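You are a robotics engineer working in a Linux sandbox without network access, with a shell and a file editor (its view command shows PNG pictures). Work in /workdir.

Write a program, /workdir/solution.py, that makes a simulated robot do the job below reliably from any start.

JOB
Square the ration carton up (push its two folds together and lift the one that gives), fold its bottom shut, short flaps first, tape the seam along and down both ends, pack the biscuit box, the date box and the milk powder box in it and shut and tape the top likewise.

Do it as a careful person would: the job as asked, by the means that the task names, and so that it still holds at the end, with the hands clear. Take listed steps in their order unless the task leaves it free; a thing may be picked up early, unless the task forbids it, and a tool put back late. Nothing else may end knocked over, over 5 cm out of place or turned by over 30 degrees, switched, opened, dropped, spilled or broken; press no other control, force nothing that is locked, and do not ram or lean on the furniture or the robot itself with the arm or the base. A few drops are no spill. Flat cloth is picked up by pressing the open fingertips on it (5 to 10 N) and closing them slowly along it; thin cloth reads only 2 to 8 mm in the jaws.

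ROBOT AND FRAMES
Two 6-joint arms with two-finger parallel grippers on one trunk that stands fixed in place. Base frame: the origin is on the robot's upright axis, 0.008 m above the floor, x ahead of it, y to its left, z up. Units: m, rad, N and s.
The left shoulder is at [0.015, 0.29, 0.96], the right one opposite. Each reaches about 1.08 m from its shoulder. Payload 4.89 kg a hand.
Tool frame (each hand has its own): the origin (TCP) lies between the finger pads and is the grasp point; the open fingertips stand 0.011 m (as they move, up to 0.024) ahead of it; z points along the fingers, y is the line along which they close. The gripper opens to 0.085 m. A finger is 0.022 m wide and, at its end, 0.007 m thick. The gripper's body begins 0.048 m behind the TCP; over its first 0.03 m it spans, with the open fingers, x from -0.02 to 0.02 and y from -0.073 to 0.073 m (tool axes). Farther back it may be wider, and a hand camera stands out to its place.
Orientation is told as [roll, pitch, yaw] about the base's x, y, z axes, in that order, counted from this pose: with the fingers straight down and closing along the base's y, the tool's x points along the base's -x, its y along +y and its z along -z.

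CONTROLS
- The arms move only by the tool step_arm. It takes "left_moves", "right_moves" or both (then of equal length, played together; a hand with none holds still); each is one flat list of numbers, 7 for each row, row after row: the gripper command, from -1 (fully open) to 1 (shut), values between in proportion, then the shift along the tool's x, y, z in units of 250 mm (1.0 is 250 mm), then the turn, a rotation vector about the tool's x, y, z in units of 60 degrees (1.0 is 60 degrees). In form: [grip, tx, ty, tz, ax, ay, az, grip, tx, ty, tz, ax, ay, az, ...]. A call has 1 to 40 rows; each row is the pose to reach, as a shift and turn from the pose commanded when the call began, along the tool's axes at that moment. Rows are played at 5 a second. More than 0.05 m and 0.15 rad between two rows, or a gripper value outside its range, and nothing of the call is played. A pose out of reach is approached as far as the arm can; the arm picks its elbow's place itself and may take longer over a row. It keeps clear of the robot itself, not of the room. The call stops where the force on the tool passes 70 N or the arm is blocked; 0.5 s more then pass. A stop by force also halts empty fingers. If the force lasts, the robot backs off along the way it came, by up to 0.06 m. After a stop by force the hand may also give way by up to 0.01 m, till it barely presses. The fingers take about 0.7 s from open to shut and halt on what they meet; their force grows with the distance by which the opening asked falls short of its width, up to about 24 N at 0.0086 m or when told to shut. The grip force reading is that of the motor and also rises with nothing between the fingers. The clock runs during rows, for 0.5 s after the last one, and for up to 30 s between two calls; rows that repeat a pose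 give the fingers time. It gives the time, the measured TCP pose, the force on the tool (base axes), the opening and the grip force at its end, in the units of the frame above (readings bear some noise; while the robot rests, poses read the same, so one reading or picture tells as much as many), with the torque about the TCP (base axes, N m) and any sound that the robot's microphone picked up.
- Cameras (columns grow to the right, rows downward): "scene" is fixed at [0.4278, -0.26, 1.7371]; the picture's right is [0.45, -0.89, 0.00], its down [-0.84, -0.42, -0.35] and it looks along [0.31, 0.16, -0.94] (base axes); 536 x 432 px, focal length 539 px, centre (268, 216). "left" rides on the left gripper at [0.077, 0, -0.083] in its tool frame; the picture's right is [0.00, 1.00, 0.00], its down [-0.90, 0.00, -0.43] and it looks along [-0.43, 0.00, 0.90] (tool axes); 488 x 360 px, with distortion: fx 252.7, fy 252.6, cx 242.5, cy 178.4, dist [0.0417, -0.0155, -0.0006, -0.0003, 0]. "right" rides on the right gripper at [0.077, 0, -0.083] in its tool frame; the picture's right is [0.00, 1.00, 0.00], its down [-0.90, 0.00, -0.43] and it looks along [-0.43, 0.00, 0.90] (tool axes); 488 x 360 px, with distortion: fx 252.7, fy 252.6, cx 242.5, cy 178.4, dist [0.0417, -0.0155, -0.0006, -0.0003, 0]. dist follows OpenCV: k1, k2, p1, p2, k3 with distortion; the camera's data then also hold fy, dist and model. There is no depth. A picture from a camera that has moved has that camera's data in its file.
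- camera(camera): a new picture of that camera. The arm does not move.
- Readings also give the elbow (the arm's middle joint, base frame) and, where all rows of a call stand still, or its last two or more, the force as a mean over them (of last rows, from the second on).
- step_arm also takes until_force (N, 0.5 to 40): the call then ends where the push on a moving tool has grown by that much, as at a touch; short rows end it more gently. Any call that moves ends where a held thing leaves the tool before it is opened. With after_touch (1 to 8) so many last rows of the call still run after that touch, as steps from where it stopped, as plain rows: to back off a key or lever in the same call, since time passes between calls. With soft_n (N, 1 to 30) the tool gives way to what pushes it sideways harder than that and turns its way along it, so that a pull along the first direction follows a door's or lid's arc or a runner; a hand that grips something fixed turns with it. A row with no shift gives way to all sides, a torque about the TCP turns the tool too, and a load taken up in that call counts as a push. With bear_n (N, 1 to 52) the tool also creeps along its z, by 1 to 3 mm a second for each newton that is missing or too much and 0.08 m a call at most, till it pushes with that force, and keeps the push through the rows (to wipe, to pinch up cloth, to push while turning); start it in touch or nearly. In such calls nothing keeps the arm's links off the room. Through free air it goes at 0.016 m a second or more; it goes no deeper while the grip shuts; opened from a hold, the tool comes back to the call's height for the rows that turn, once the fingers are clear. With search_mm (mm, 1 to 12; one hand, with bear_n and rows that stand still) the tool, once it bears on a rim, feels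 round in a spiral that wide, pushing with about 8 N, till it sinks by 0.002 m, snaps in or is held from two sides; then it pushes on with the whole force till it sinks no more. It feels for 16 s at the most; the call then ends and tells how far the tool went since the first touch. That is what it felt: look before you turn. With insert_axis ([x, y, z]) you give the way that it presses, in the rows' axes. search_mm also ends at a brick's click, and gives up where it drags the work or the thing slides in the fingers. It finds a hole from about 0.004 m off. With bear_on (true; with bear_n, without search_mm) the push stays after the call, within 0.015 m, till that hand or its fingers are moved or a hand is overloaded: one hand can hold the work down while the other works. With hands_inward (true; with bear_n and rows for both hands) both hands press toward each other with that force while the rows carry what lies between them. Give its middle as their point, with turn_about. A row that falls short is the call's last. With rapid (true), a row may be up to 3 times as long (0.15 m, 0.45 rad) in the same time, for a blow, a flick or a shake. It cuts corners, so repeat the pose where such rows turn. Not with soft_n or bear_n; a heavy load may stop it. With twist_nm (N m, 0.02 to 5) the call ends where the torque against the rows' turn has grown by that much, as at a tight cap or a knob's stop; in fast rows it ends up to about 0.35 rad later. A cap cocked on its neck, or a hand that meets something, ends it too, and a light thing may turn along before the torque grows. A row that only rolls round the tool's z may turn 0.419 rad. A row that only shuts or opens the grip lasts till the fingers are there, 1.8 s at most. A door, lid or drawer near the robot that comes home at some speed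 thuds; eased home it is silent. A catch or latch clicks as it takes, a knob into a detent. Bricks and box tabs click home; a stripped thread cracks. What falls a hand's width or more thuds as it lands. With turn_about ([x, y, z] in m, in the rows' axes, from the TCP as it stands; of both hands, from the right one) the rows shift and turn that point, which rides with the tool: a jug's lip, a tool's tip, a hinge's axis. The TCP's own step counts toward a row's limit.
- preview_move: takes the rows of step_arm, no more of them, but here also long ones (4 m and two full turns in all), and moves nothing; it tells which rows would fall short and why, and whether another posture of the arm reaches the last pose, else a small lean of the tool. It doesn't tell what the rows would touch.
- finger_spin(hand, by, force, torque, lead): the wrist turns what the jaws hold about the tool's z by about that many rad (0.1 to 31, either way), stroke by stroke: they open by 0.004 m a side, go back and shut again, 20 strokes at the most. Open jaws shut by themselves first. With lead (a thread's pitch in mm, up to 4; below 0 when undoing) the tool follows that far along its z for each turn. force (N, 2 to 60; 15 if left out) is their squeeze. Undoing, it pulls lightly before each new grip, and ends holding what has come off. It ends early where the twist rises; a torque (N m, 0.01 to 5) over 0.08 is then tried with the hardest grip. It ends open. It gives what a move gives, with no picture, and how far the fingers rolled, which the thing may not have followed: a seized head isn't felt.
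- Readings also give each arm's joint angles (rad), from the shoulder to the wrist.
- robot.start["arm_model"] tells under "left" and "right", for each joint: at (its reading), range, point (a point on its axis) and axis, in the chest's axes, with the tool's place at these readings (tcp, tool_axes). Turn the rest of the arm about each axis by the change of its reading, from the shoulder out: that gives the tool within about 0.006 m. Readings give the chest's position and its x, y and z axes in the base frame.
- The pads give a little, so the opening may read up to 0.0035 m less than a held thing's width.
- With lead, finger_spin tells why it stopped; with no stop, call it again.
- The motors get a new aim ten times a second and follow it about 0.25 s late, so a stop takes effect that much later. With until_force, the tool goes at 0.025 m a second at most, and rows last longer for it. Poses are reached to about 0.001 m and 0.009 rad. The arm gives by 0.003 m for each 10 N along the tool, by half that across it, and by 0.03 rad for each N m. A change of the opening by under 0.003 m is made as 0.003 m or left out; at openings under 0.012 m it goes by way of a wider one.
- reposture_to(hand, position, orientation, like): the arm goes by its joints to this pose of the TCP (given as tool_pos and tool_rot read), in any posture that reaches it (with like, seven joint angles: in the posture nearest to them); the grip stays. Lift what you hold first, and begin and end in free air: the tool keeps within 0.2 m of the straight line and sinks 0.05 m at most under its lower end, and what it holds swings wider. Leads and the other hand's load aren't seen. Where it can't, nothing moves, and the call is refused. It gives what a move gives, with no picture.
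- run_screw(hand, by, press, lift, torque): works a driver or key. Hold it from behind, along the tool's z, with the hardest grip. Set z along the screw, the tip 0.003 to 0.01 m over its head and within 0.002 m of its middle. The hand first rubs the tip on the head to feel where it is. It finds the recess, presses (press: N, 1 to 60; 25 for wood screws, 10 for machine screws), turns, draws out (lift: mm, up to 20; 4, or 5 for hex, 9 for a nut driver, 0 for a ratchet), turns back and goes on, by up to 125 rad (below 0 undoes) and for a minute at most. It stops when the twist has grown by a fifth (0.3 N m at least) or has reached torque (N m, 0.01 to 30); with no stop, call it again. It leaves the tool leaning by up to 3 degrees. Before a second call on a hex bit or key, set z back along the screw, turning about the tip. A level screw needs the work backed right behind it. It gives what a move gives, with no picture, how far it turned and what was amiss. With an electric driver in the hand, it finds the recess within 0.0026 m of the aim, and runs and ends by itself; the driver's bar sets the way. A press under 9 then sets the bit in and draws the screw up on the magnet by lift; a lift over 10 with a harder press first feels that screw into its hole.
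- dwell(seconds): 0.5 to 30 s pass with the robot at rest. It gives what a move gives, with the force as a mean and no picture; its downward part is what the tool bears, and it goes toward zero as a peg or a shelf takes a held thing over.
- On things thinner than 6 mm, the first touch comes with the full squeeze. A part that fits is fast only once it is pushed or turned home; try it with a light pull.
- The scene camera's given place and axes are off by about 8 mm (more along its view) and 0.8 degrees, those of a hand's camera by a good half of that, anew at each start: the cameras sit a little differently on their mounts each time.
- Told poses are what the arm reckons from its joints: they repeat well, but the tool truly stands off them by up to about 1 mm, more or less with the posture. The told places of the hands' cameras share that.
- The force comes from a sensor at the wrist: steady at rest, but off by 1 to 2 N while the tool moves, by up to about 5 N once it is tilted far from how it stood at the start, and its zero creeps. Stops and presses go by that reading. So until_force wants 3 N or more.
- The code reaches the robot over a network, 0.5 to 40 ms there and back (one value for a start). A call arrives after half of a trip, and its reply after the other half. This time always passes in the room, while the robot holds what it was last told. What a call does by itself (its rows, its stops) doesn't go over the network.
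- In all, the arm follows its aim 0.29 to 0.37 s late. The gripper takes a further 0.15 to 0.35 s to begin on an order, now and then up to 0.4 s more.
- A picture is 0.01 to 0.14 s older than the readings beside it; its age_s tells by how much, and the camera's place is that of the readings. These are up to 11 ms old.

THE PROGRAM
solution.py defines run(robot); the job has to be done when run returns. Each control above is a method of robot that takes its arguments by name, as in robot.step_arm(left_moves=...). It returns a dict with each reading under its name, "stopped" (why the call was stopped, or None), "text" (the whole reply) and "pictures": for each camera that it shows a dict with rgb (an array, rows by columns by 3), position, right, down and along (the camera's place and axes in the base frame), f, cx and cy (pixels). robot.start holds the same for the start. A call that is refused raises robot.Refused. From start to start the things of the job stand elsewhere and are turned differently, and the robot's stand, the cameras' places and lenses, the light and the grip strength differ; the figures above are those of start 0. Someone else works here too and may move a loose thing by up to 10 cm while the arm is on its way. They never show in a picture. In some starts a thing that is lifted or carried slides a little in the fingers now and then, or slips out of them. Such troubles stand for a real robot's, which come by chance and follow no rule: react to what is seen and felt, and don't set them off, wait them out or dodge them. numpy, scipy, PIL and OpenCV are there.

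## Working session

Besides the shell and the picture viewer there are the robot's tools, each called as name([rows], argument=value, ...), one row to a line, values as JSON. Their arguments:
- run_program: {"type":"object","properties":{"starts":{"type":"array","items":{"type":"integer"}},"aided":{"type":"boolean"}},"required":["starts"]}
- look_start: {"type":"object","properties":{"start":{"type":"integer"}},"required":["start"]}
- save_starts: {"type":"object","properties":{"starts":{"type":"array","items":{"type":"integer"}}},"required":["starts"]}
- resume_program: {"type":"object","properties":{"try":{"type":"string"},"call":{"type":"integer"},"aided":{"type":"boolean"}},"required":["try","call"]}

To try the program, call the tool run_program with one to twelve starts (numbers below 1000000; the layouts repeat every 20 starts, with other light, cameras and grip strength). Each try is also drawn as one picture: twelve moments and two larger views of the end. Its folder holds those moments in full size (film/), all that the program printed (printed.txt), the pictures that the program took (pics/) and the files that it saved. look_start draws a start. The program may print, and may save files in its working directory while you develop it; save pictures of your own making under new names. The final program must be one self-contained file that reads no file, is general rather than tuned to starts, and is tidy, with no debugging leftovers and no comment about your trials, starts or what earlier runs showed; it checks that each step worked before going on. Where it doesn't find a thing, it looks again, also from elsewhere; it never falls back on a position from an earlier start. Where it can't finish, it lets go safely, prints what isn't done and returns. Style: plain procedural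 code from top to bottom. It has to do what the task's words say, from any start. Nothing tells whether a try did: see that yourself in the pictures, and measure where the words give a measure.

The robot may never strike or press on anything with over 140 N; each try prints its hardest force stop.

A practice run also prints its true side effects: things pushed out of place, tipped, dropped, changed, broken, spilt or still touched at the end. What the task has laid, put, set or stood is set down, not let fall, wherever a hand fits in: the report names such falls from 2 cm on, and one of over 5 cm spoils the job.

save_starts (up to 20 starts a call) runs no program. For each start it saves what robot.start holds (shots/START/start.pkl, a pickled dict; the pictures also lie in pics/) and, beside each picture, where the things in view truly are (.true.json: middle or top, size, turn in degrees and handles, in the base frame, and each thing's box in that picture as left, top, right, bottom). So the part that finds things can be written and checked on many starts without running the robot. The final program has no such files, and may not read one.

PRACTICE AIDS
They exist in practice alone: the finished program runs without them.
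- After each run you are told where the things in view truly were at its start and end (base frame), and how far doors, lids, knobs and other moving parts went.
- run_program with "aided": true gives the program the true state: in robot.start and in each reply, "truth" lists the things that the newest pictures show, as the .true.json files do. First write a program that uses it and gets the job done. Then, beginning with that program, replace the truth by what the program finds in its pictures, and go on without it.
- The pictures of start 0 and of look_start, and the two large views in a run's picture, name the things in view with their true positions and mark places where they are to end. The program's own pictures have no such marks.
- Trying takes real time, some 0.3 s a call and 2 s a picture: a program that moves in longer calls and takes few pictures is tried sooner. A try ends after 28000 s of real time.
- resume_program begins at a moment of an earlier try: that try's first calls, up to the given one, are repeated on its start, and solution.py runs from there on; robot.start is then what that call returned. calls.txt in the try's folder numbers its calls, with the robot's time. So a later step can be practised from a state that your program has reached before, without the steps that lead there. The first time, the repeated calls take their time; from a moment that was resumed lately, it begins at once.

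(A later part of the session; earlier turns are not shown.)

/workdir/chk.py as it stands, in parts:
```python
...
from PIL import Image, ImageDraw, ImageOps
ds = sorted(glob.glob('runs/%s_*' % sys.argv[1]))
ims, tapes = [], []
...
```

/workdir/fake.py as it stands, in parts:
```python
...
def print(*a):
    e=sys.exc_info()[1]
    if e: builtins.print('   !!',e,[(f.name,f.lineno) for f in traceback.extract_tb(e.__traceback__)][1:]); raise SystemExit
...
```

run_program(starts=[120,121,127,128,130,134,137,138,139,146,153,145])

```text
start 120: the program ran to its end; ended at 2003 s after 870 calls; force stops 0; side effects: none; picture: runs/087_start120/film.png
truly, at the start (base frame, m): ration carton middle [0.697, -0.189, 0.75], turned -49.0 degrees; biscuit box middle [0.494, 0.052, 0.767], turned -106.0 degrees; ration carton inside top [0.663, -0.219, 0.837], turned -49.0 degrees; date box middle [0.733, 0.071, 0.765], turned -52.0 degrees; milk powder box middle [0.613, 0.162, 0.769], turned -49.0 degrees; ration carton front bottom flap middle [0.626, -0.251, 0.75], turned to 0.0 degrees (shut 90.0, open 0.0); ration carton left bottom flap middle [0.606, -0.222, 0.757], turned to 0.0 degrees (shut 90.0, open 0.0); ration carton back bottom flap middle [0.738, -0.379, 0.76], turned to 0.0 degrees (shut 90.0, open 0.0); ration carton left wall middle [0.673, -0.163, 0.757], turned to 2.0 degrees (shut 90.0, open 0.0); ration carton back wall middle [0.808, -0.317, 0.76], turned to 178.0 degrees (shut 90.0, open 0.0); ration carton left top flap middle [0.741, -0.104, 0.757], turned to 0.0 degrees (shut 90.0, open 0.0); ration carton front top flap middle [0.767, -0.128, 0.75], turned to 0.0 degrees (shut 90.0, open 0.0); ration carton back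 top flap middle [0.879, -0.256, 0.76], turned to 0.0 degrees (shut 90.0, open 0.0)
truly, at the end (base frame, m): ration carton middle [0.504, -0.054, 0.801], turned 159.0 degrees; biscuit box middle [0.606, -0.006, 0.774], turned 76.0 degrees; ration carton inside top [0.535, 0.027, 0.756], turned 159.0 degrees; date box middle [0.458, 0.049, 0.772], turned -117.0 degrees; milk powder box middle [0.531, 0.019, 0.772], turned -110.0 degrees
truly, parts that move: ration carton front bottom flap turns from 90 (shut) to 0 (open) degrees: 0 at the start, -0.3 to 90.3 on the way, 90 at the end; ration carton left bottom flap turns from 90 (shut) to 0 (open) degrees: 0 at the start, -0.2 to 92.3 on the way, 89.7 at the end; ration carton back bottom flap turns from 90 (shut) to 0 (open) degrees: 0 at the start, 0 to 90.3 on the way, 90 at the end; ration carton left wall turns from 90 (shut) to 0 (open) degrees: 2 at the start, 2 to 133.1 on the way, 89 at the end; ration carton back wall turns from 90 (shut) to 0 (open) degrees: 178 at the start, 46.9 to 178 on the way, 91 at the end; ration carton left top flap turns from 90 (shut) to 0 (open) degrees: 0 at the start, 0 to 91.7 on the way, 90 at the end; ration carton front top flap turns from 90 (shut) to 0 (open) degrees: 0 at the start, -0.6 to 90.3 on the way, 90.2 at the end; ration carton back top flap turns from 90 (shut) to 0 (open) degrees: 0 at the start, -0.2 to 90.3 on the way, 90.2 at the end
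Trying again, since the date box slipped out of the fingers
Trying again, since the tape gun slipped out of the fingers
Trying again, since the fingers met something on their way
Trying again, since the tape gun lay out of reach
Trying again, since the tape gun slipped out of the fingers
The carton is packed and taped.

start 121: the program ran to its end; ended at 1689 s after 760 calls; force stops 0; side effects: none; picture: runs/087_start121/film.png
truly, at the start (base frame, m): ration carton middle [0.427, -0.284, 0.737], turned -101.0 degrees; biscuit box middle [0.395, 0.052, 0.753], turned -140.0 degrees; ration carton inside top [0.383, -0.276, 0.824], turned -101.0 degrees; date box middle [0.401, -0.076, 0.751], turned -157.0 degrees; milk powder box middle [0.624, -0.037, 0.755], turned 108.0 degrees; ration carton back wall middle [0.395, -0.451, 0.747], turned to 178.0 degrees (shut 90.0, open 0.0); ration carton back top flap middle [0.487, -0.469, 0.747], turned to 0.0 degrees (shut 90.0, open 0.0); ration carton back bottom flap middle [0.302, -0.433, 0.747], turned to 0.0 degrees (shut 90.0, open 0.0); ration carton front top flap middle [0.519, -0.302, 0.737], turned to 0.0 degrees (shut 90.0, open 0.0); ration carton left wall middle [0.434, -0.25, 0.744], turned to 2.0 degrees (shut 90.0, open 0.0); ration carton left top flap middle [0.522, -0.267, 0.744], turned to 0.0 degrees (shut 90.0, open 0.0); ration carton front bottom flap middle [0.335, -0.267, 0.737], turned to 0.0 degrees (shut 90.0, open 0.0); ration carton left bottom flap middle [0.345, -0.233, 0.744], turned to 0.0 degrees (shut 90.0, open 0.0); red tape gun middle [0.371, -0.723, 0.764], turned -1.0 degrees; leaflet middle [0.797, -0.443, 0.868], turned -101.0 degrees
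truly, at the end (base frame, m): ration carton middle [0.504, -0.048, 0.788], turned 162.0 degrees; biscuit box middle [0.605, 0.009, 0.76], turned 83.0 degrees; ration carton inside top [0.53, 0.034, 0.743], turned 162.0 degrees; date box middle [0.454, 0.054, 0.758], turned 60.0 degrees; milk powder box middle [0.528, 0.027, 0.759], turned 73.0 degrees
truly, parts that move: ration carton back wall turns from 90 (shut) to 0 (open) degrees: 178 at the start, 47.4 to 178 on the way, 91.1 at the end; ration carton back top flap turns from 90 (shut) to 0 (open) degrees: 0 at the start, 0 to 90.3 on the way, 90.2 at the end; ration carton back bottom flap turns from 90 (shut) to 0 (open) degrees: 0 at the start, 0 to 90.3 on the way, 90 at the end; ration carton front top flap turns from 90 (shut) to 0 (open) degrees: 0 at the start, -0.6 to 90.3 on the way, 90.2 at the end; ration carton left wall turns from 90 (shut) to 0 (open) degrees: 2 at the start, 2 to 132.6 on the way, 88.9 at the end; ration carton left top flap turns from 90 (shut) to 0 (open) degrees: 0 at the start, 0 to 92 on the way, 90 at the end; ration carton front bottom flap turns from 90 (shut) to 0 (open) degrees: 0 at the start, 0 to 90.3 on the way, 90 at the end; ration carton left bottom flap turns from 90 (shut) to 0 (open) degrees: 0 at the start, 0 to 92.9 on the way, 89.7 at the end
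The carton is packed and taped.

start 127: the program ran to its end; ended at 1722 s after 765 calls; force stops 0; side effects: none; picture: runs/087_start127/film.png
truly, at the start (base frame, m): ration carton middle [0.471, -0.069, 0.734], turned -83.0 degrees; biscuit box middle [0.526, 0.202, 0.75], turned -42.0 degrees; ration carton inside top [0.427, -0.074, 0.821], turned -83.0 degrees; date box middle [0.803, 0.128, 0.748], turned -159.0 degrees; milk powder box middle [0.684, 0.091, 0.752], turned -87.0 degrees; leaflet middle [0.814, -0.226, 0.865], turned -112.0 degrees; ration carton back top flap middle [0.585, -0.226, 0.744], turned to 0.0 degrees (shut 90.0, open 0.0); ration carton back wall middle [0.492, -0.237, 0.744], turned to 178.0 degrees (shut 90.0, open 0.0); ration carton front top flap middle [0.564, -0.057, 0.734], turned to 0.0 degrees (shut 90.0, open 0.0); ration carton left top flap middle [0.556, -0.023, 0.741], turned to 0.0 degrees (shut 90.0, open 0.0); red tape gun middle [0.487, -0.475, 0.761], turned -8.0 degrees; ration carton back bottom flap middle [0.399, -0.249, 0.744], turned to 0.0 degrees (shut 90.0, open 0.0); ration carton left wall middle [0.466, -0.034, 0.741], turned to 2.0 degrees (shut 90.0, open 0.0); ration carton left bottom flap middle [0.377, -0.045, 0.741], turned to 0.0 degrees (shut 90.0, open 0.0); ration carton front bottom flap middle [0.378, -0.081, 0.734], turned to 0.0 degrees (shut 90.0, open 0.0)
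truly, at the end (base frame, m): ration carton middle [0.494, -0.047, 0.785], turned 158.0 degrees; biscuit box middle [0.598, -0.003, 0.758], turned -106.0 degrees; ration carton inside top [0.526, 0.033, 0.74], turned 158.0 degrees; date box middle [0.454, 0.061, 0.756], turned 58.0 degrees; milk powder box middle [0.523, 0.025, 0.756], turned -111.0 degrees; red tape gun middle [0.463, -0.494, 0.761], turned -8.0 degrees
truly, parts that move: ration carton back top flap turns from 90 (shut) to 0 (open) degrees: 0 at the start, 0 to 90.3 on the way, 90.2 at the end; ration carton back wall turns from 90 (shut) to 0 (open) degrees: 178 at the start, 47.3 to 178 on the way, 90.5 at the end; ration carton front top flap turns from 90 (shut) to 0 (open) degrees: 0 at the start, -0.8 to 90.3 on the way, 90.1 at the end; ration carton left top flap turns from 90 (shut) to 0 (open) degrees: 0 at the start, 0 to 91.4 on the way, 90 at the end; ration carton back bottom flap turns from 90 (shut) to 0 (open) degrees: 0 at the start, 0 to 90.3 on the way, 90 at the end; ration carton left wall turns from 90 (shut) to 0 (open) degrees: 2 at the start, 2 to 132.7 on the way, 89.5 at the end; ration carton left bottom flap turns from 90 (shut) to 0 (open) degrees: 0 at the start, -0.2 to 92.5 on the way, 89.7 at the end; ration carton front bottom flap turns from 90 (shut) to 0 (open) degrees: 0 at the start, 0 to 90.3 on the way, 90 at the end
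Trying again, since the milk powder box seems to have been moved
The carton is packed and taped.

start 128: the program ran to its end; ended at 1641 s after 732 calls; force stops 0; side effects: none; picture: runs/087_start128/film.png
truly, at the start (base frame, m): ration carton middle [0.582, -0.187, 0.738], turned -78.0 degrees; biscuit box middle [0.5, 0.028, 0.754], turned -14.0 degrees; ration carton inside top [0.539, -0.196, 0.825], turned -78.0 degrees; date box middle [0.443, 0.165, 0.752], turned -122.0 degrees; milk powder box middle [0.61, 0.197, 0.756], turned -108.0 degrees; ration carton back bottom flap middle [0.524, -0.372, 0.748], turned to 0.0 degrees (shut 90.0, open 0.0); ration carton back wall middle [0.616, -0.353, 0.748], turned to 178.0 degrees (shut 90.0, open 0.0); ration carton back top flap middle [0.708, -0.334, 0.748], turned to 0.0 degrees (shut 90.0, open 0.0); ration carton front bottom flap middle [0.49, -0.206, 0.738], turned to 0.0 degrees (shut 90.0, open 0.0); ration carton left bottom flap middle [0.487, -0.17, 0.745], turned to 0.0 degrees (shut 90.0, open 0.0); ration carton left wall middle [0.575, -0.152, 0.745], turned to 2.0 degrees (shut 90.0, open 0.0); leaflet middle [0.865, -0.297, 0.869], turned -86.0 degrees; ration carton front top flap middle [0.674, -0.168, 0.738], turned to 0.0 degrees (shut 90.0, open 0.0); ration carton left top flap middle [0.663, -0.134, 0.745], turned to 0.0 degrees (shut 90.0, open 0.0); red tape gun middle [0.722, -0.601, 0.765], turned 6.0 degrees
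truly, at the end (base frame, m): ration carton middle [0.495, -0.053, 0.788], turned 161.0 degrees; biscuit box middle [0.596, -0.008, 0.761], turned -108.0 degrees; ration carton inside top [0.523, 0.029, 0.744], turned 161.0 degrees; date box middle [0.448, 0.05, 0.759], turned 63.0 degrees; milk powder box middle [0.521, 0.022, 0.76], turned 70.0 degrees
truly, parts that move: ration carton back bottom flap turns from 90 (shut) to 0 (open) degrees: 0 at the start, 0 to 90.3 on the way, 90 at the end; ration carton back wall turns from 90 (shut) to 0 (open) degrees: 178 at the start, 47.3 to 178 on the way, 88.6 at the end; ration carton back top flap turns from 90 (shut) to 0 (open) degrees: 0 at the start, 0 to 90.3 on the way, 90.2 at the end; ration carton front bottom flap turns from 90 (shut) to 0 (open) degrees: 0 at the start, 0 to 90.3 on the way, 90 at the end; ration carton left bottom flap turns from 90 (shut) to 0 (open) degrees: 0 at the start, 0 to 92.4 on the way, 89.7 at the end; ration carton left wall turns from 90 (shut) to 0 (open) degrees: 2 at the start, 2 to 132.7 on the way, 91.4 at the end; ration carton front top flap turns from 90 (shut) to 0 (open) degrees: 0 at the start, -1.6 to 90.3 on the way, 90.2 at the end; ration carton left top flap turns from 90 (shut) to 0 (open) degrees: 0 at the start, -0.1 to 91.7 on the way, 90 at the end
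The carton is packed and taped.

start 130: the program ran to its end; ended at 1708 s after 774 calls; force stops 0; side effects: none; picture: runs/087_start130/film.png
truly, at the start (base frame, m): ration carton middle [0.547, -0.201, 0.751], turned -77.0 degrees; biscuit box middle [0.662, 0.039, 0.768], turned 70.0 degrees; ration carton inside top [0.504, -0.211, 0.838], turned -77.0 degrees; date box middle [0.682, 0.218, 0.766], turned 1.0 degrees; milk powder box middle [0.469, 0.075, 0.77], turned 15.0 degrees; ration carton back wall middle [0.585, -0.366, 0.761], turned to 178.0 degrees (shut 90.0, open 0.0); ration carton back top flap middle [0.677, -0.346, 0.761], turned to 0.0 degrees (shut 90.0, open 0.0); red tape gun middle [0.762, -0.578, 0.779], turned 39.0 degrees; ration carton back bottom flap middle [0.494, -0.387, 0.761], turned to 0.0 degrees (shut 90.0, open 0.0); ration carton front top flap middle [0.639, -0.18, 0.751], turned to 0.0 degrees (shut 90.0, open 0.0); ration carton left top flap middle [0.627, -0.147, 0.758], turned to 0.0 degrees (shut 90.0, open 0.0); ration carton left wall middle [0.54, -0.167, 0.758], turned to 2.0 degrees (shut 90.0, open 0.0); ration carton front bottom flap middle [0.456, -0.222, 0.751], turned to 0.0 degrees (shut 90.0, open 0.0)
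truly, at the end (base frame, m): ration carton middle [0.527, -0.025, 0.802], turned 163.0 degrees; biscuit box middle [0.628, 0.031, 0.775], turned -97.0 degrees; ration carton inside top [0.553, 0.058, 0.758], turned 163.0 degrees; date box middle [0.477, 0.074, 0.773], turned -114.0 degrees; milk powder box middle [0.551, 0.049, 0.773], turned -107.0 degrees
truly, parts that move: ration carton back wall turns from 90 (shut) to 0 (open) degrees: 178 at the start, 47.3 to 178 on the way, 89.8 at the end; ration carton back top flap turns from 90 (shut) to 0 (open) degrees: 0 at the start, 0 to 90.3 on the way, 90.2 at the end; ration carton back bottom flap turns from 90 (shut) to 0 (open) degrees: 0 at the start, 0 to 90.3 on the way, 90 at the end; ration carton front top flap turns from 90 (shut) to 0 (open) degrees: 0 at the start, -0.6 to 90.3 on the way, 90.2 at the end; ration carton left top flap turns from 90 (shut) to 0 (open) degrees: 0 at the start, 0 to 92.1 on the way, 90 at the end; ration carton left wall turns from 90 (shut) to 0 (open) degrees: 2 at the start, 2 to 132.7 on the way, 90.2 at the end; ration carton front bottom flap turns from 90 (shut) to 0 (open) degrees: 0 at the start, 0 to 90.3 on the way, 90 at the end; ration carton left bottom flap turns from 90 (shut) to 0 (open) degrees: 0 at the start, -0.1 to 91.8 on the way, 89.7 at the end
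Trying again, since the tape gun slipped out of the fingers
The carton is packed and taped.

start 134: the program ran to its end; ended at 1672 s after 724 calls; force stops 0; side effects: none; picture: runs/087_start134/film.png
truly, at the start (base frame, m): ration carton middle [0.514, -0.212, 0.748], turned -95.0 degrees; biscuit box middle [0.333, -0.128, 0.764], turned -91.0 degrees; ration carton inside top [0.469, -0.208, 0.835], turned -95.0 degrees; date box middle [0.556, 0.065, 0.762], turned 98.0 degrees; milk powder box middle [0.646, 0.112, 0.766], turned -75.0 degrees; ration carton back top flap middle [0.591, -0.39, 0.758], turned to 0.0 degrees (shut 90.0, open 0.0); ration carton back wall middle [0.498, -0.382, 0.758], turned to 178.0 degrees (shut 90.0, open 0.0); leaflet middle [0.838, -0.322, 0.879], turned -98.0 degrees; red tape gun middle [0.518, -0.589, 0.775], turned 7.0 degrees; ration carton front top flap middle [0.607, -0.221, 0.748], turned to 0.0 degrees (shut 90.0, open 0.0); ration carton back bottom flap middle [0.405, -0.373, 0.758], turned to 0.0 degrees (shut 90.0, open 0.0); ration carton left top flap middle [0.606, -0.186, 0.755], turned to 0.0 degrees (shut 90.0, open 0.0); ration carton left wall middle [0.517, -0.177, 0.755], turned to 2.0 degrees (shut 90.0, open 0.0); ration carton front bottom flap middle [0.42, -0.204, 0.748], turned to 0.0 degrees (shut 90.0, open 0.0); ration carton left bottom flap middle [0.427, -0.169, 0.755], turned to 0.0 degrees (shut 90.0, open 0.0)
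truly, at the end (base frame, m): ration carton middle [0.498, -0.048, 0.799], turned 162.0 degrees; biscuit box middle [0.598, 0.007, 0.772], turned -95.0 degrees; ration carton inside top [0.525, 0.035, 0.754], turned 162.0 degrees; date box middle [0.448, 0.051, 0.77], turned 65.0 degrees; milk powder box middle [0.522, 0.025, 0.77], turned -108.0 degrees; red tape gun middle [0.52, -0.589, 0.775], turned 7.0 degrees
truly, parts that move: ration carton back top flap turns from 90 (shut) to 0 (open) degrees: 0 at the start, -0.1 to 90.3 on the way, 90.2 at the end; ration carton back wall turns from 90 (shut) to 0 (open) degrees: 178 at the start, 47 to 178 on the way, 90.4 at the end; ration carton front top flap turns from 90 (shut) to 0 (open) degrees: 0 at the start, -0.9 to 90.3 on the way, 90.1 at the end; ration carton back bottom flap turns from 90 (shut) to 0 (open) degrees: 0 at the start, 0 to 90.3 on the way, 90 at the end; ration carton left top flap turns from 90 (shut) to 0 (open) degrees: 0 at the start, -0.1 to 91.1 on the way, 90 at the end; ration carton left wall turns from 90 (shut) to 0 (open) degrees: 2 at the start, 2 to 133 on the way, 89.6 at the end; ration carton front bottom flap turns from 90 (shut) to 0 (open) degrees: 0 at the start, 0 to 90.3 on the way, 90 at the end; ration carton left bottom flap turns from 90 (shut) to 0 (open) degrees: 0 at the start, 0 to 92 on the way, 89.7 at the end
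The carton is packed and taped.

start 137: the program ran to its end; ended at 1714 s after 781 calls; force stops 0; side effects: none; picture: runs/087_start137/film.png
truly, at the start (base frame, m): ration carton middle [0.458, -0.173, 0.74], turned -100.0 degrees; biscuit box middle [0.374, 0.062, 0.756], turned -117.0 degrees; ration carton inside top [0.414, -0.165, 0.827], turned -100.0 degrees; date box middle [0.492, 0.021, 0.754], turned 146.0 degrees; milk powder box middle [0.568, 0.163, 0.758], turned -175.0 degrees; ration carton back top flap middle [0.521, -0.357, 0.75], turned to 0.0 degrees (shut 90.0, open 0.0); ration carton back wall middle [0.428, -0.34, 0.75], turned to 178.0 degrees (shut 90.0, open 0.0); ration carton back bottom flap middle [0.336, -0.324, 0.75], turned to 0.0 degrees (shut 90.0, open 0.0); ration carton front top flap middle [0.55, -0.189, 0.74], turned to 0.0 degrees (shut 90.0, open 0.0); leaflet middle [0.775, -0.236, 0.871], turned -113.0 degrees; ration carton left top flap middle [0.552, -0.154, 0.747], turned to 0.0 degrees (shut 90.0, open 0.0); red tape gun middle [0.469, -0.664, 0.767], turned 19.0 degrees; ration carton left wall middle [0.464, -0.138, 0.747], turned to 2.0 degrees (shut 90.0, open 0.0); ration carton front bottom flap middle [0.365, -0.157, 0.74], turned to 0.0 degrees (shut 90.0, open 0.0); ration carton left bottom flap middle [0.375, -0.123, 0.747], turned to 0.0 degrees (shut 90.0, open 0.0)
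truly, at the end (base frame, m): ration carton middle [0.504, -0.051, 0.79], turned 161.0 degrees; biscuit box middle [0.602, 0.003, 0.763], turned -98.0 degrees; ration carton inside top [0.532, 0.031, 0.746], turned 161.0 degrees; date box middle [0.452, 0.048, 0.761], turned 64.0 degrees; milk powder box middle [0.526, 0.023, 0.762], turned 73.0 degrees
truly, parts that move: ration carton back top flap turns from 90 (shut) to 0 (open) degrees: 0 at the start, 0 to 90.3 on the way, 90.2 at the end; ration carton back wall turns from 90 (shut) to 0 (open) degrees: 178 at the start, 47.8 to 178 on the way, 91.7 at the end; ration carton back bottom flap turns from 90 (shut) to 0 (open) degrees: 0 at the start, 0 to 90.3 on the way, 90 at the end; ration carton front top flap turns from 90 (shut) to 0 (open) degrees: 0 at the start, -1.3 to 90.3 on the way, 90.1 at the end; ration carton left top flap turns from 90 (shut) to 0 (open) degrees: 0 at the start, 0 to 91.2 on the way, 90 at the end; ration carton left wall turns from 90 (shut) to 0 (open) degrees: 2 at the start, 2 to 132.2 on the way, 88.3 at the end; ration carton front bottom flap turns from 90 (shut) to 0 (open) degrees: 0 at the start, -0.5 to 90.3 on the way, 90 at the end; ration carton left bottom flap turns from 90 (shut) to 0 (open) degrees: 0 at the start, -0.1 to 92.1 on the way, 89.7 at the end
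The carton is packed and taped.

start 138: the program ran to its end; ended at 1782 s after 807 calls; force stops 0; side effects: none; picture: runs/087_start138/film.png
truly, at the start (base frame, m): ration carton middle [0.474, -0.043, 0.735], turned -90.0 degrees; biscuit box middle [0.426, 0.159, 0.751], turned -143.0 degrees; ration carton inside top [0.43, -0.043, 0.821], turned -90.0 degrees; date box middle [0.552, 0.279, 0.749], turned -138.0 degrees; milk powder box middle [0.695, 0.204, 0.753], turned 22.0 degrees; ration carton back top flap middle [0.569, -0.213, 0.744], turned to 0.0 degrees (shut 90.0, open 0.0); ration carton front top flap middle [0.568, -0.043, 0.735], turned to 0.0 degrees (shut 90.0, open 0.0); ration carton back wall middle [0.475, -0.213, 0.744], turned to 178.0 degrees (shut 90.0, open 0.0); ration carton left top flap middle [0.564, -0.008, 0.741], turned to 0.0 degrees (shut 90.0, open 0.0); ration carton left wall middle [0.474, -0.008, 0.741], turned to 2.0 degrees (shut 90.0, open 0.0); ration carton back bottom flap middle [0.381, -0.213, 0.744], turned to 0.0 degrees (shut 90.0, open 0.0); ration carton front bottom flap middle [0.381, -0.043, 0.735], turned to 0.0 degrees (shut 90.0, open 0.0); ration carton left bottom flap middle [0.384, -0.008, 0.741], turned to 0.0 degrees (shut 90.0, open 0.0); leaflet middle [0.869, -0.126, 0.865], turned -90.0 degrees; red tape gun middle [0.505, -0.484, 0.762], turned 10.0 degrees
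truly, at the end (base frame, m): ration carton middle [0.497, -0.049, 0.785], turned 160.0 degrees; biscuit box middle [0.599, -0.001, 0.758], turned 79.0 degrees; ration carton inside top [0.527, 0.033, 0.741], turned 160.0 degrees; date box middle [0.45, 0.051, 0.756], turned 63.0 degrees; milk powder box middle [0.524, 0.024, 0.756], turned -109.0 degrees
truly, parts that move: ration carton back top flap turns from 90 (shut) to 0 (open) degrees: 0 at the start, 0 to 90.3 on the way, 90.2 at the end; ration carton front top flap turns from 90 (shut) to 0 (open) degrees: 0 at the start, -0.7 to 90.3 on the way, 90.2 at the end; ration carton back wall turns from 90 (shut) to 0 (open) degrees: 178 at the start, 47.3 to 178 on the way, 90 at the end; ration carton left top flap turns from 90 (shut) to 0 (open) degrees: 0 at the start, -0.3 to 91.9 on the way, 90 at the end; ration carton left wall turns from 90 (shut) to 0 (open) degrees: 2 at the start, 2 to 132.7 on the way, 90 at the end; ration carton back bottom flap turns from 90 (shut) to 0 (open) degrees: 0 at the start, 0 to 90.3 on the way, 90 at the end; ration carton front bottom flap turns from 90 (shut) to 0 (open) degrees: 0 at the start, 0 to 90.3 on the way, 90 at the end; ration carton left bottom flap turns from 90 (shut) to 0 (open) degrees: 0 at the start, 0 to 92.6 on the way, 89.7 at the end
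Trying again, since the tape gun slipped out of the fingers
The carton is packed and taped.

start 139: the program ran to its end; ended at 1632 s after 743 calls; force stops 0; side effects: none; picture: runs/087_start139/film.png
truly, at the start (base frame, m): ration carton middle [0.485, -0.18, 0.75], turned -104.0 degrees; biscuit box middle [0.372, 0.06, 0.766], turned -104.0 degrees; ration carton inside top [0.442, -0.169, 0.837], turned -104.0 degrees; date box middle [0.528, 0.031, 0.764], turned -130.0 degrees; milk powder box middle [0.654, 0.195, 0.768], turned -179.0 degrees; ration carton back top flap middle [0.534, -0.368, 0.76], turned to 0.0 degrees (shut 90.0, open 0.0); leaflet middle [0.826, -0.333, 0.881], turned -105.0 degrees; ration carton back wall middle [0.443, -0.345, 0.76], turned to 178.0 degrees (shut 90.0, open 0.0); red tape gun middle [0.494, -0.686, 0.777], turned 26.0 degrees; ration carton front top flap middle [0.576, -0.203, 0.75], turned to 0.0 degrees (shut 90.0, open 0.0); ration carton left top flap middle [0.581, -0.168, 0.757], turned to 0.0 degrees (shut 90.0, open 0.0); ration carton back bottom flap middle [0.352, -0.322, 0.76], turned to 0.0 degrees (shut 90.0, open 0.0); ration carton left wall middle [0.493, -0.146, 0.757], turned to 2.0 degrees (shut 90.0, open 0.0); ration carton left bottom flap middle [0.406, -0.124, 0.757], turned to 0.0 degrees (shut 90.0, open 0.0); ration carton front bottom flap middle [0.394, -0.157, 0.75], turned to 0.0 degrees (shut 90.0, open 0.0)
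truly, at the end (base frame, m): ration carton middle [0.499, -0.048, 0.801], turned 158.0 degrees; biscuit box middle [0.598, -0.003, 0.774], turned -107.0 degrees; ration carton inside top [0.532, 0.032, 0.756], turned 158.0 degrees; date box middle [0.455, 0.064, 0.772], turned 54.0 degrees; milk powder box middle [0.524, 0.027, 0.772], turned 67.0 degrees
truly, parts that move: ration carton back top flap turns from 90 (shut) to 0 (open) degrees: 0 at the start, 0 to 90.3 on the way, 90.2 at the end; ration carton back wall turns from 90 (shut) to 0 (open) degrees: 178 at the start, 48.7 to 178 on the way, 90.8 at the end; ration carton front top flap turns from 90 (shut) to 0 (open) degrees: 0 at the start, -1.5 to 90.3 on the way, 90.2 at the end; ration carton left top flap turns from 90 (shut) to 0 (open) degrees: 0 at the start, 0 to 92.2 on the way, 90 at the end; ration carton back bottom flap turns from 90 (shut) to 0 (open) degrees: 0 at the start, 0 to 90.3 on the way, 90 at the end; ration carton left wall turns from 90 (shut) to 0 (open) degrees: 2 at the start, 2 to 131.3 on the way, 89.2 at the end; ration carton left bottom flap turns from 90 (shut) to 0 (open) degrees: 0 at the start, -0.3 to 92.9 on the way, 89.7 at the end; ration carton front bottom flap turns from 90 (shut) to 0 (open) degrees: 0 at the start, -0.2 to 90.3 on the way, 90 at the end
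Trying again, since the fingers missed the milk powder box
The carton is packed and taped.

start 146: the program ran to its end; ended at 1699 s after 755 calls; force stops 0; side effects: none; picture: runs/087_start146/film.png
truly, at the start (base frame, m): ration carton middle [0.678, -0.129, 0.742], turned -39.0 degrees; biscuit box middle [0.425, 0.061, 0.759], turned -43.0 degrees; ration carton inside top [0.65, -0.164, 0.829], turned -39.0 degrees; date box middle [0.554, 0.058, 0.757], turned -105.0 degrees; milk powder box middle [0.636, 0.209, 0.761], turned -16.0 degrees; ration carton back bottom flap middle [0.751, -0.309, 0.752], turned to 0.0 degrees (shut 90.0, open 0.0); ration carton front bottom flap middle [0.619, -0.202, 0.742], turned to 0.0 degrees (shut 90.0, open 0.0); ration carton left bottom flap middle [0.594, -0.177, 0.749], turned to 0.0 degrees (shut 90.0, open 0.0); ration carton back wall middle [0.81, -0.236, 0.752], turned to 178.0 degrees (shut 90.0, open 0.0); ration carton left wall middle [0.651, -0.107, 0.749], turned to 2.0 degrees (shut 90.0, open 0.0); red tape gun middle [0.902, -0.424, 0.77], turned 54.0 degrees; ration carton back top flap middle [0.869, -0.163, 0.752], turned to 0.0 degrees (shut 90.0, open 0.0); ration carton front top flap middle [0.738, -0.056, 0.742], turned to 0.0 degrees (shut 90.0, open 0.0); ration carton left top flap middle [0.708, -0.037, 0.749], turned to 0.0 degrees (shut 90.0, open 0.0)
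truly, at the end (base frame, m): ration carton middle [0.511, -0.048, 0.793], turned 170.0 degrees; biscuit box middle [0.603, 0.015, 0.766], turned -93.0 degrees; ration carton inside top [0.526, 0.037, 0.748], turned 170.0 degrees; date box middle [0.449, 0.045, 0.764], turned 71.0 degrees; milk powder box middle [0.525, 0.028, 0.764], turned -100.0 degrees
truly, parts that move: ration carton back bottom flap turns from 90 (shut) to 0 (open) degrees: 0 at the start, 0 to 90.3 on the way, 90 at the end; ration carton front bottom flap turns from 90 (shut) to 0 (open) degrees: 0 at the start, 0 to 90.3 on the way, 90 at the end; ration carton left bottom flap turns from 90 (shut) to 0 (open) degrees: 0 at the start, 0 to 92.3 on the way, 89.7 at the end; ration carton back wall turns from 90 (shut) to 0 (open) degrees: 178 at the start, 49.3 to 178 on the way, 89.9 at the end; ration carton left wall turns from 90 (shut) to 0 (open) degrees: 2 at the start, 2 to 130.7 on the way, 90.1 at the end; ration carton back top flap turns from 90 (shut) to 0 (open) degrees: 0 at the start, 0 to 90.3 on the way, 90.2 at the end; ration carton front top flap turns from 90 (shut) to 0 (open) degrees: 0 at the start, -0.4 to 90.3 on the way, 90.2 at the end; ration carton left top flap turns from 90 (shut) to 0 (open) degrees: 0 at the start, 0 to 91.8 on the way, 90 at the end
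The carton is packed and taped.

start 153: the program ran to its end; ended at 1745 s after 755 calls; force stops 0; side effects: none; picture: runs/087_start153/film.png
truly, at the start (base frame, m): ration carton middle [0.42, -0.162, 0.747], turned -102.0 degrees; biscuit box middle [0.428, 0.172, 0.764], turned -135.0 degrees; ration carton inside top [0.376, -0.152, 0.834], turned -102.0 degrees; date box middle [0.458, 0.03, 0.762], turned 146.0 degrees; milk powder box middle [0.609, 0.2, 0.766], turned 28.0 degrees; leaflet middle [0.72, -0.188, 0.878], turned -85.0 degrees; ration carton back top flap middle [0.476, -0.348, 0.757], turned to 0.0 degrees (shut 90.0, open 0.0); ration carton front top flap middle [0.512, -0.182, 0.747], turned to 0.0 degrees (shut 90.0, open 0.0); ration carton back wall middle [0.384, -0.328, 0.757], turned to 178.0 degrees (shut 90.0, open 0.0); ration carton left top flap middle [0.515, -0.146, 0.754], turned to 0.0 degrees (shut 90.0, open 0.0); ration carton left wall middle [0.427, -0.127, 0.754], turned to 2.0 degrees (shut 90.0, open 0.0); ration carton back bottom flap middle [0.293, -0.308, 0.757], turned to 0.0 degrees (shut 90.0, open 0.0); ration carton front bottom flap middle [0.328, -0.142, 0.747], turned to 0.0 degrees (shut 90.0, open 0.0); ration carton left bottom flap middle [0.34, -0.109, 0.754], turned to 0.0 degrees (shut 90.0, open 0.0); red tape gun middle [0.41, -0.661, 0.775], turned 21.0 degrees
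truly, at the end (base frame, m): ration carton middle [0.395, -0.078, 0.798], turned 140.0 degrees; biscuit box middle [0.505, -0.066, 0.771], turned 58.0 degrees; ration carton inside top [0.45, -0.011, 0.753], turned 140.0 degrees; date box middle [0.387, 0.037, 0.769], turned 39.0 degrees; milk powder box middle [0.443, -0.019, 0.769], turned -129.0 degrees; red tape gun middle [0.41, -0.661, 0.775], turned 21.0 degrees
truly, parts that move: ration carton back top flap turns from 90 (shut) to 0 (open) degrees: 0 at the start, 0 to 90.3 on the way, 90.2 at the end; ration carton front top flap turns from 90 (shut) to 0 (open) degrees: 0 at the start, -2 to 90.3 on the way, 90.2 at the end; ration carton back wall turns from 90 (shut) to 0 (open) degrees: 178 at the start, 48.8 to 178 on the way, 90.6 at the end; ration carton left top flap turns from 90 (shut) to 0 (open) degrees: 0 at the start, -0.1 to 93 on the way, 90 at the end; ration carton left wall turns from 90 (shut) to 0 (open) degrees: 2 at the start, 2 to 131.2 on the way, 89.4 at the end; ration carton back bottom flap turns from 90 (shut) to 0 (open) degrees: 0 at the start, 0 to 90.3 on the way, 90 at the end; ration carton front bottom flap turns from 90 (shut) to 0 (open) degrees: 0 at the start, -0.4 to 90.3 on the way, 90 at the end; ration carton left bottom flap turns from 90 (shut) to 0 (open) degrees: 0 at the start, -0.1 to 92.4 on the way, 89.7 at the end
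The carton is packed and taped.

start 145: the program ran to its end; ended at 1635 s after 727 calls; force stops 0; side effects: none; picture: runs/087_start145/film.png
truly, at the start (base frame, m): biscuit box middle [0.435, 0.238, 0.757], turned -172.0 degrees; ration carton inside top [0.435, -0.119, 0.828], turned -88.0 degrees; date box middle [0.376, 0.088, 0.755], turned 76.0 degrees; milk powder box middle [0.591, 0.187, 0.759], turned 45.0 degrees; ration carton back top flap middle [0.581, -0.283, 0.751], turned to 0.0 degrees (shut 90.0, open 0.0); ration carton back wall middle [0.487, -0.287, 0.751], turned to 178.0 degrees (shut 90.0, open 0.0); ration carton front top flap middle [0.573, -0.113, 0.741], turned to 0.0 degrees (shut 90.0, open 0.0); red tape gun middle [0.548, -0.479, 0.768], turned 16.0 degrees; ration carton left top flap middle [0.568, -0.079, 0.748], turned to 0.0 degrees (shut 90.0, open 0.0); ration carton back bottom flap middle [0.393, -0.291, 0.751], turned to 0.0 degrees (shut 90.0, open 0.0); ration carton left wall middle [0.478, -0.082, 0.748], turned to 2.0 degrees (shut 90.0, open 0.0); leaflet middle [0.812, -0.056, 0.872], turned -85.0 degrees; ration carton front bottom flap middle [0.386, -0.121, 0.741], turned to 0.0 degrees (shut 90.0, open 0.0); ration carton left bottom flap middle [0.388, -0.086, 0.748], turned to 0.0 degrees (shut 90.0, open 0.0)
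truly, at the end (base frame, m): ration carton middle [0.48, -0.05, 0.792], turned 162.0 degrees; biscuit box middle [0.584, -0.001, 0.764], turned 77.0 degrees; ration carton inside top [0.507, 0.032, 0.747], turned 162.0 degrees; date box middle [0.434, 0.048, 0.762], turned 67.0 degrees; milk powder box middle [0.508, 0.022, 0.763], turned -108.0 degrees
truly, parts that move: ration carton back top flap turns from 90 (shut) to 0 (open) degrees: 0 at the start, 0 to 90.3 on the way, 90.2 at the end; ration carton back wall turns from 90 (shut) to 0 (open) degrees: 178 at the start, 47.5 to 178 on the way, 88 at the end; ration carton front top flap turns from 90 (shut) to 0 (open) degrees: 0 at the start, -1 to 90.3 on the way, 90.1 at the end; ration carton left top flap turns from 90 (shut) to 0 (open) degrees: 0 at the start, -0.2 to 91.5 on the way, 89.9 at the end; ration carton back bottom flap turns from 90 (shut) to 0 (open) degrees: 0 at the start, 0 to 90.3 on the way, 90 at the end; ration carton left wall turns from 90 (shut) to 0 (open) degrees: 2 at the start, 2 to 132.5 on the way, 92 at the end; ration carton front bottom flap turns from 90 (shut) to 0 (open) degrees: 0 at the start, 0 to 90.3 on the way, 90 at the end; ration carton left bottom flap turns from 90 (shut) to 0 (open) degrees: 0 at the start, -0.2 to 92 on the way, 89.7 at the end
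The carton is packed and taped.
```

```bash
cd /workdir && cat p1.py p2.py p3.py | cmp - solution.py && echo same; ls runs/087_start120 runs/087_start120/film; ls runs/087_start120/pics/*.png | wc -l; cat pp.py; grep -c camera runs/087_start120/calls.txt; grep camera runs/087_start120/calls.txt | awk '{printf "%d:%s@%s ", NR, $1, $2}' | cut -c1-3000
```

```text
same
runs/087_start120:
calls.txt
film
film.png
pics
printed.txt
solution.py

runs/087_start120/film:
00_0s.png
01_79s.png
02_155s.png
03_233s.png
04_378s.png
05_560s.png
06_864s.png
07_1001s.png
08_1101s.png
09_1359s.png
10_1650s.png
11_2003s.png
142
# pp.py run.start scale cols n... : the program's own pictures by number
import sys, glob
from PIL import Image, ImageDraw
r, s = sys.argv[1].split('.'); k, cols = float(sys.argv[2]), int(sys.argv[3]); w, h = int(488 * k), int(360 * k); N = sys.argv[4:]
M = Image.new('RGB', (w * cols, h * ((len(N) + cols - 1) // cols)))
for i, n in enumerate(N):
    f = glob.glob('/workdir/runs/%03d_start%s/pics/%03d_*.png' % (int(r), s, int(n)))[0]
    im = Image.open(f).convert('RGB').point(lambda v: 255 * (v / 255) ** 0.7).resize((w, h)); ImageDraw.Draw(im).text((3, 3), f.split('/')[-1][:-4], fill='red'); M.paste(im, (w * (i % cols), h * (i // cols)))
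M.save('/workdir/v/a.png')
139
1:2@2.8 2:4@3.9 3:6@5.6 4:8@7.8 5:10@10.6 6:12@13.6 7:15@20.0 8:17@21.8 9:19@24.1 10:21@26.7 11:23@29.7 12:30@86.1 13:32@87.1 14:34@88.7 15:36@91.0 16:38@93.6 17:40@96.6 18:43@103.0 19:46@105.6 20:48@107.8 21:51@111.3 22:54@115.1 23:57@155.2 24:59@160.9 25:61@168.8 26:63@176.7 27:65@182.6 28:68@189.8 29:70@192.2 30:72@200.1 31:74@207.9 32:77@216.1 33:79@217.1 34:81@218.1 35:83@219.8 36:85@222.0 37:87@224.6 38:89@227.6 39:92@234.1 40:94@235.7 41:96@237.9 42:99@241.5 43:102@245.3 44:106@287.0 45:108@289.2 46:110@295.3 47:112@301.0 48:114@305.3 49:116@310.2 50:118@314.7 51:129@340.0 52:131@344.4 53:142@366.1 54:144@370.5 55:152@387.8 56:154@392.2 57:167@420.3 58:182@445.7 59:184@450.6 60:188@460.4 61:203@500.3 62:206@513.4 63:209@524.0 64:230@610.1 65:233@623.2 66:237@634.6 67:258@723.5 68:261@736.5 69:264@747.3 70:266@755.6 71:282@809.1 72:284@817.0 73:286@825.3 74:300@870.8 75:337@948.0 76:341@960.6 77:345@967.4 78:351@988.0 79:353@989.4 80:355@995.8 81:356@997.4 82:358@1001.0 83:359@1002.6 84:361@1006.6 85:362@1008.2 86:364@1014.6 87:366@1016.9 88:368@1024.9 89:378@1053.1 90:381@1061.7 91:394@1094.9 92:396@1100.9 93:409@1135.5 94:411@1140.7 95:415@1147.3 96:421@1162.3 97:423@1168.3 98:427@1175.0 99:438@1208.7 100:442@1221.4 101:446@1227.6 102:457@1246.7 103:477@1270.6 104:517@1315.8 105:542@1344.8 106:552@1354.4 107:571@1401.9 108:574@1414.0 109:576@1419.3 110:593@1475.0 111:597@1485.9 112:601@1497.2 113:617@1551.5 114:619@1552.8 115:623@1563.2 116:625@1566.8 117:627@1571.3 118:640@1604.4 119:641@1604.6 120:643@1605.8 121:646@1611.2 122:648@1615.8 123:661@1646.4 124:662@1646.5 125:664@1647.8 126:675@1678.2 127:677@1682.6 128:690@1712.7 129:691@1712.8 130:694@1722.7 131:731@1794.2 132:734@1806.1 133:738@1812.7 134:741@1823.4 135:762@1848.1 136:794@1887.7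 137:829@1924.7 138:842@1937.3 139:866@1988.5 
```

View /workdir/runs/087_start120/film.png

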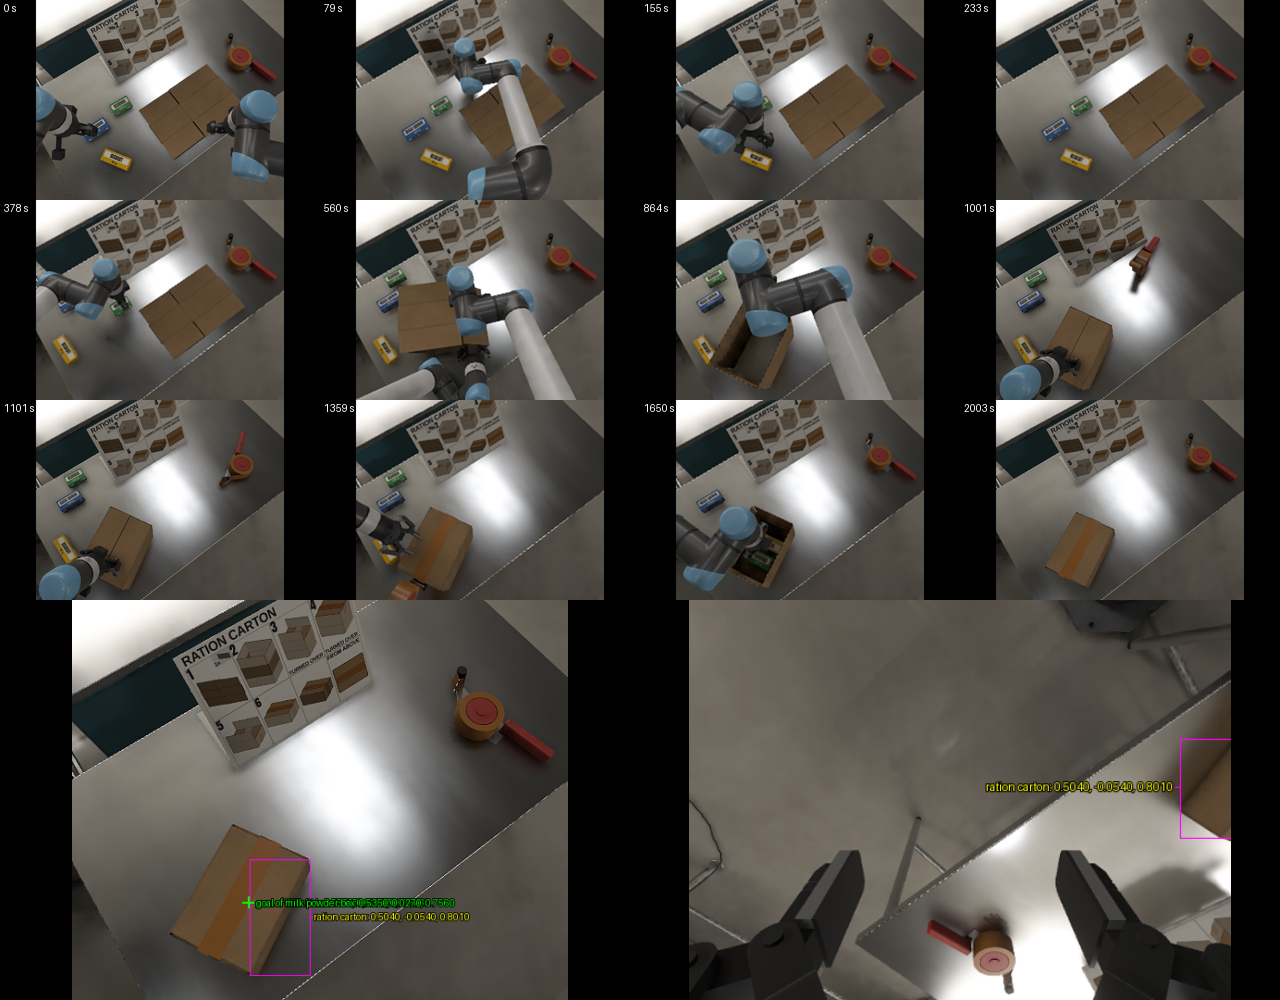

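```bash
cd /workdir && cat > fin.py <<'E'
# fin.py RUN : from the program's own pictures - taped bottom, carton on end, packed carton, and the last scene frame
import sys, glob
from PIL import Image, ImageDraw
ds = sorted(glob.glob('runs/%s_*' % sys.argv[1])); W, H = 250, 190
M = Image.new('RGB', (W * 8, H * ((len(ds) + 1) // 2)))
for k, d in enumerate(ds):
    P = sorted(glob.glob(d + '/pics/*.png'))[3:]; C = ''.join(p.split('_')[-1][0] for p in P)
    import re
    m = list(re.finditer(r'(s)r{2,5}(s)r{3,8}(l)', C))
    if not m: print(d, C); continue
    m = m[-1]; last_left = C.rindex('l')
    ims = [Image.open(P[i]).convert('RGB').crop(b) for i, b in ((m.start(1) + 1, (104, 35, 384, 248)), (m.start(2) + 1, (104, 35, 384, 248)), (last_left + 1, (104, 35, 384, 248)))]
    ims.append(Image.open(sorted(glob.glob(d + '/film/*.png'))[-1]).convert('RGB'))
    for j, im in enumerate(ims):
        im = im.point(lambda v: 255 * (v / 255) ** 0.7).resize((W, H), Image.LANCZOS)
        if j == 0: ImageDraw.Draw(im).text((3, 3), d[9:], fill='red')
        M.paste(im, (W * (4 * (k % 2) + j), H * (k // 2)))
M.save('v/fin.png')
E
python3 fin.py 087; cat runs/087_*/printed.txt | sort | uniq -c
```

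```text
     12 The carton is packed and taped.
      1 Trying again, since the date box slipped out of the fingers
      1 Trying again, since the fingers met something on their way
      1 Trying again, since the fingers missed the milk powder box
      1 Trying again, since the milk powder box seems to have been moved
      1 Trying again, since the tape gun lay out of reach
      4 Trying again, since the tape gun slipped out of the fingers
```

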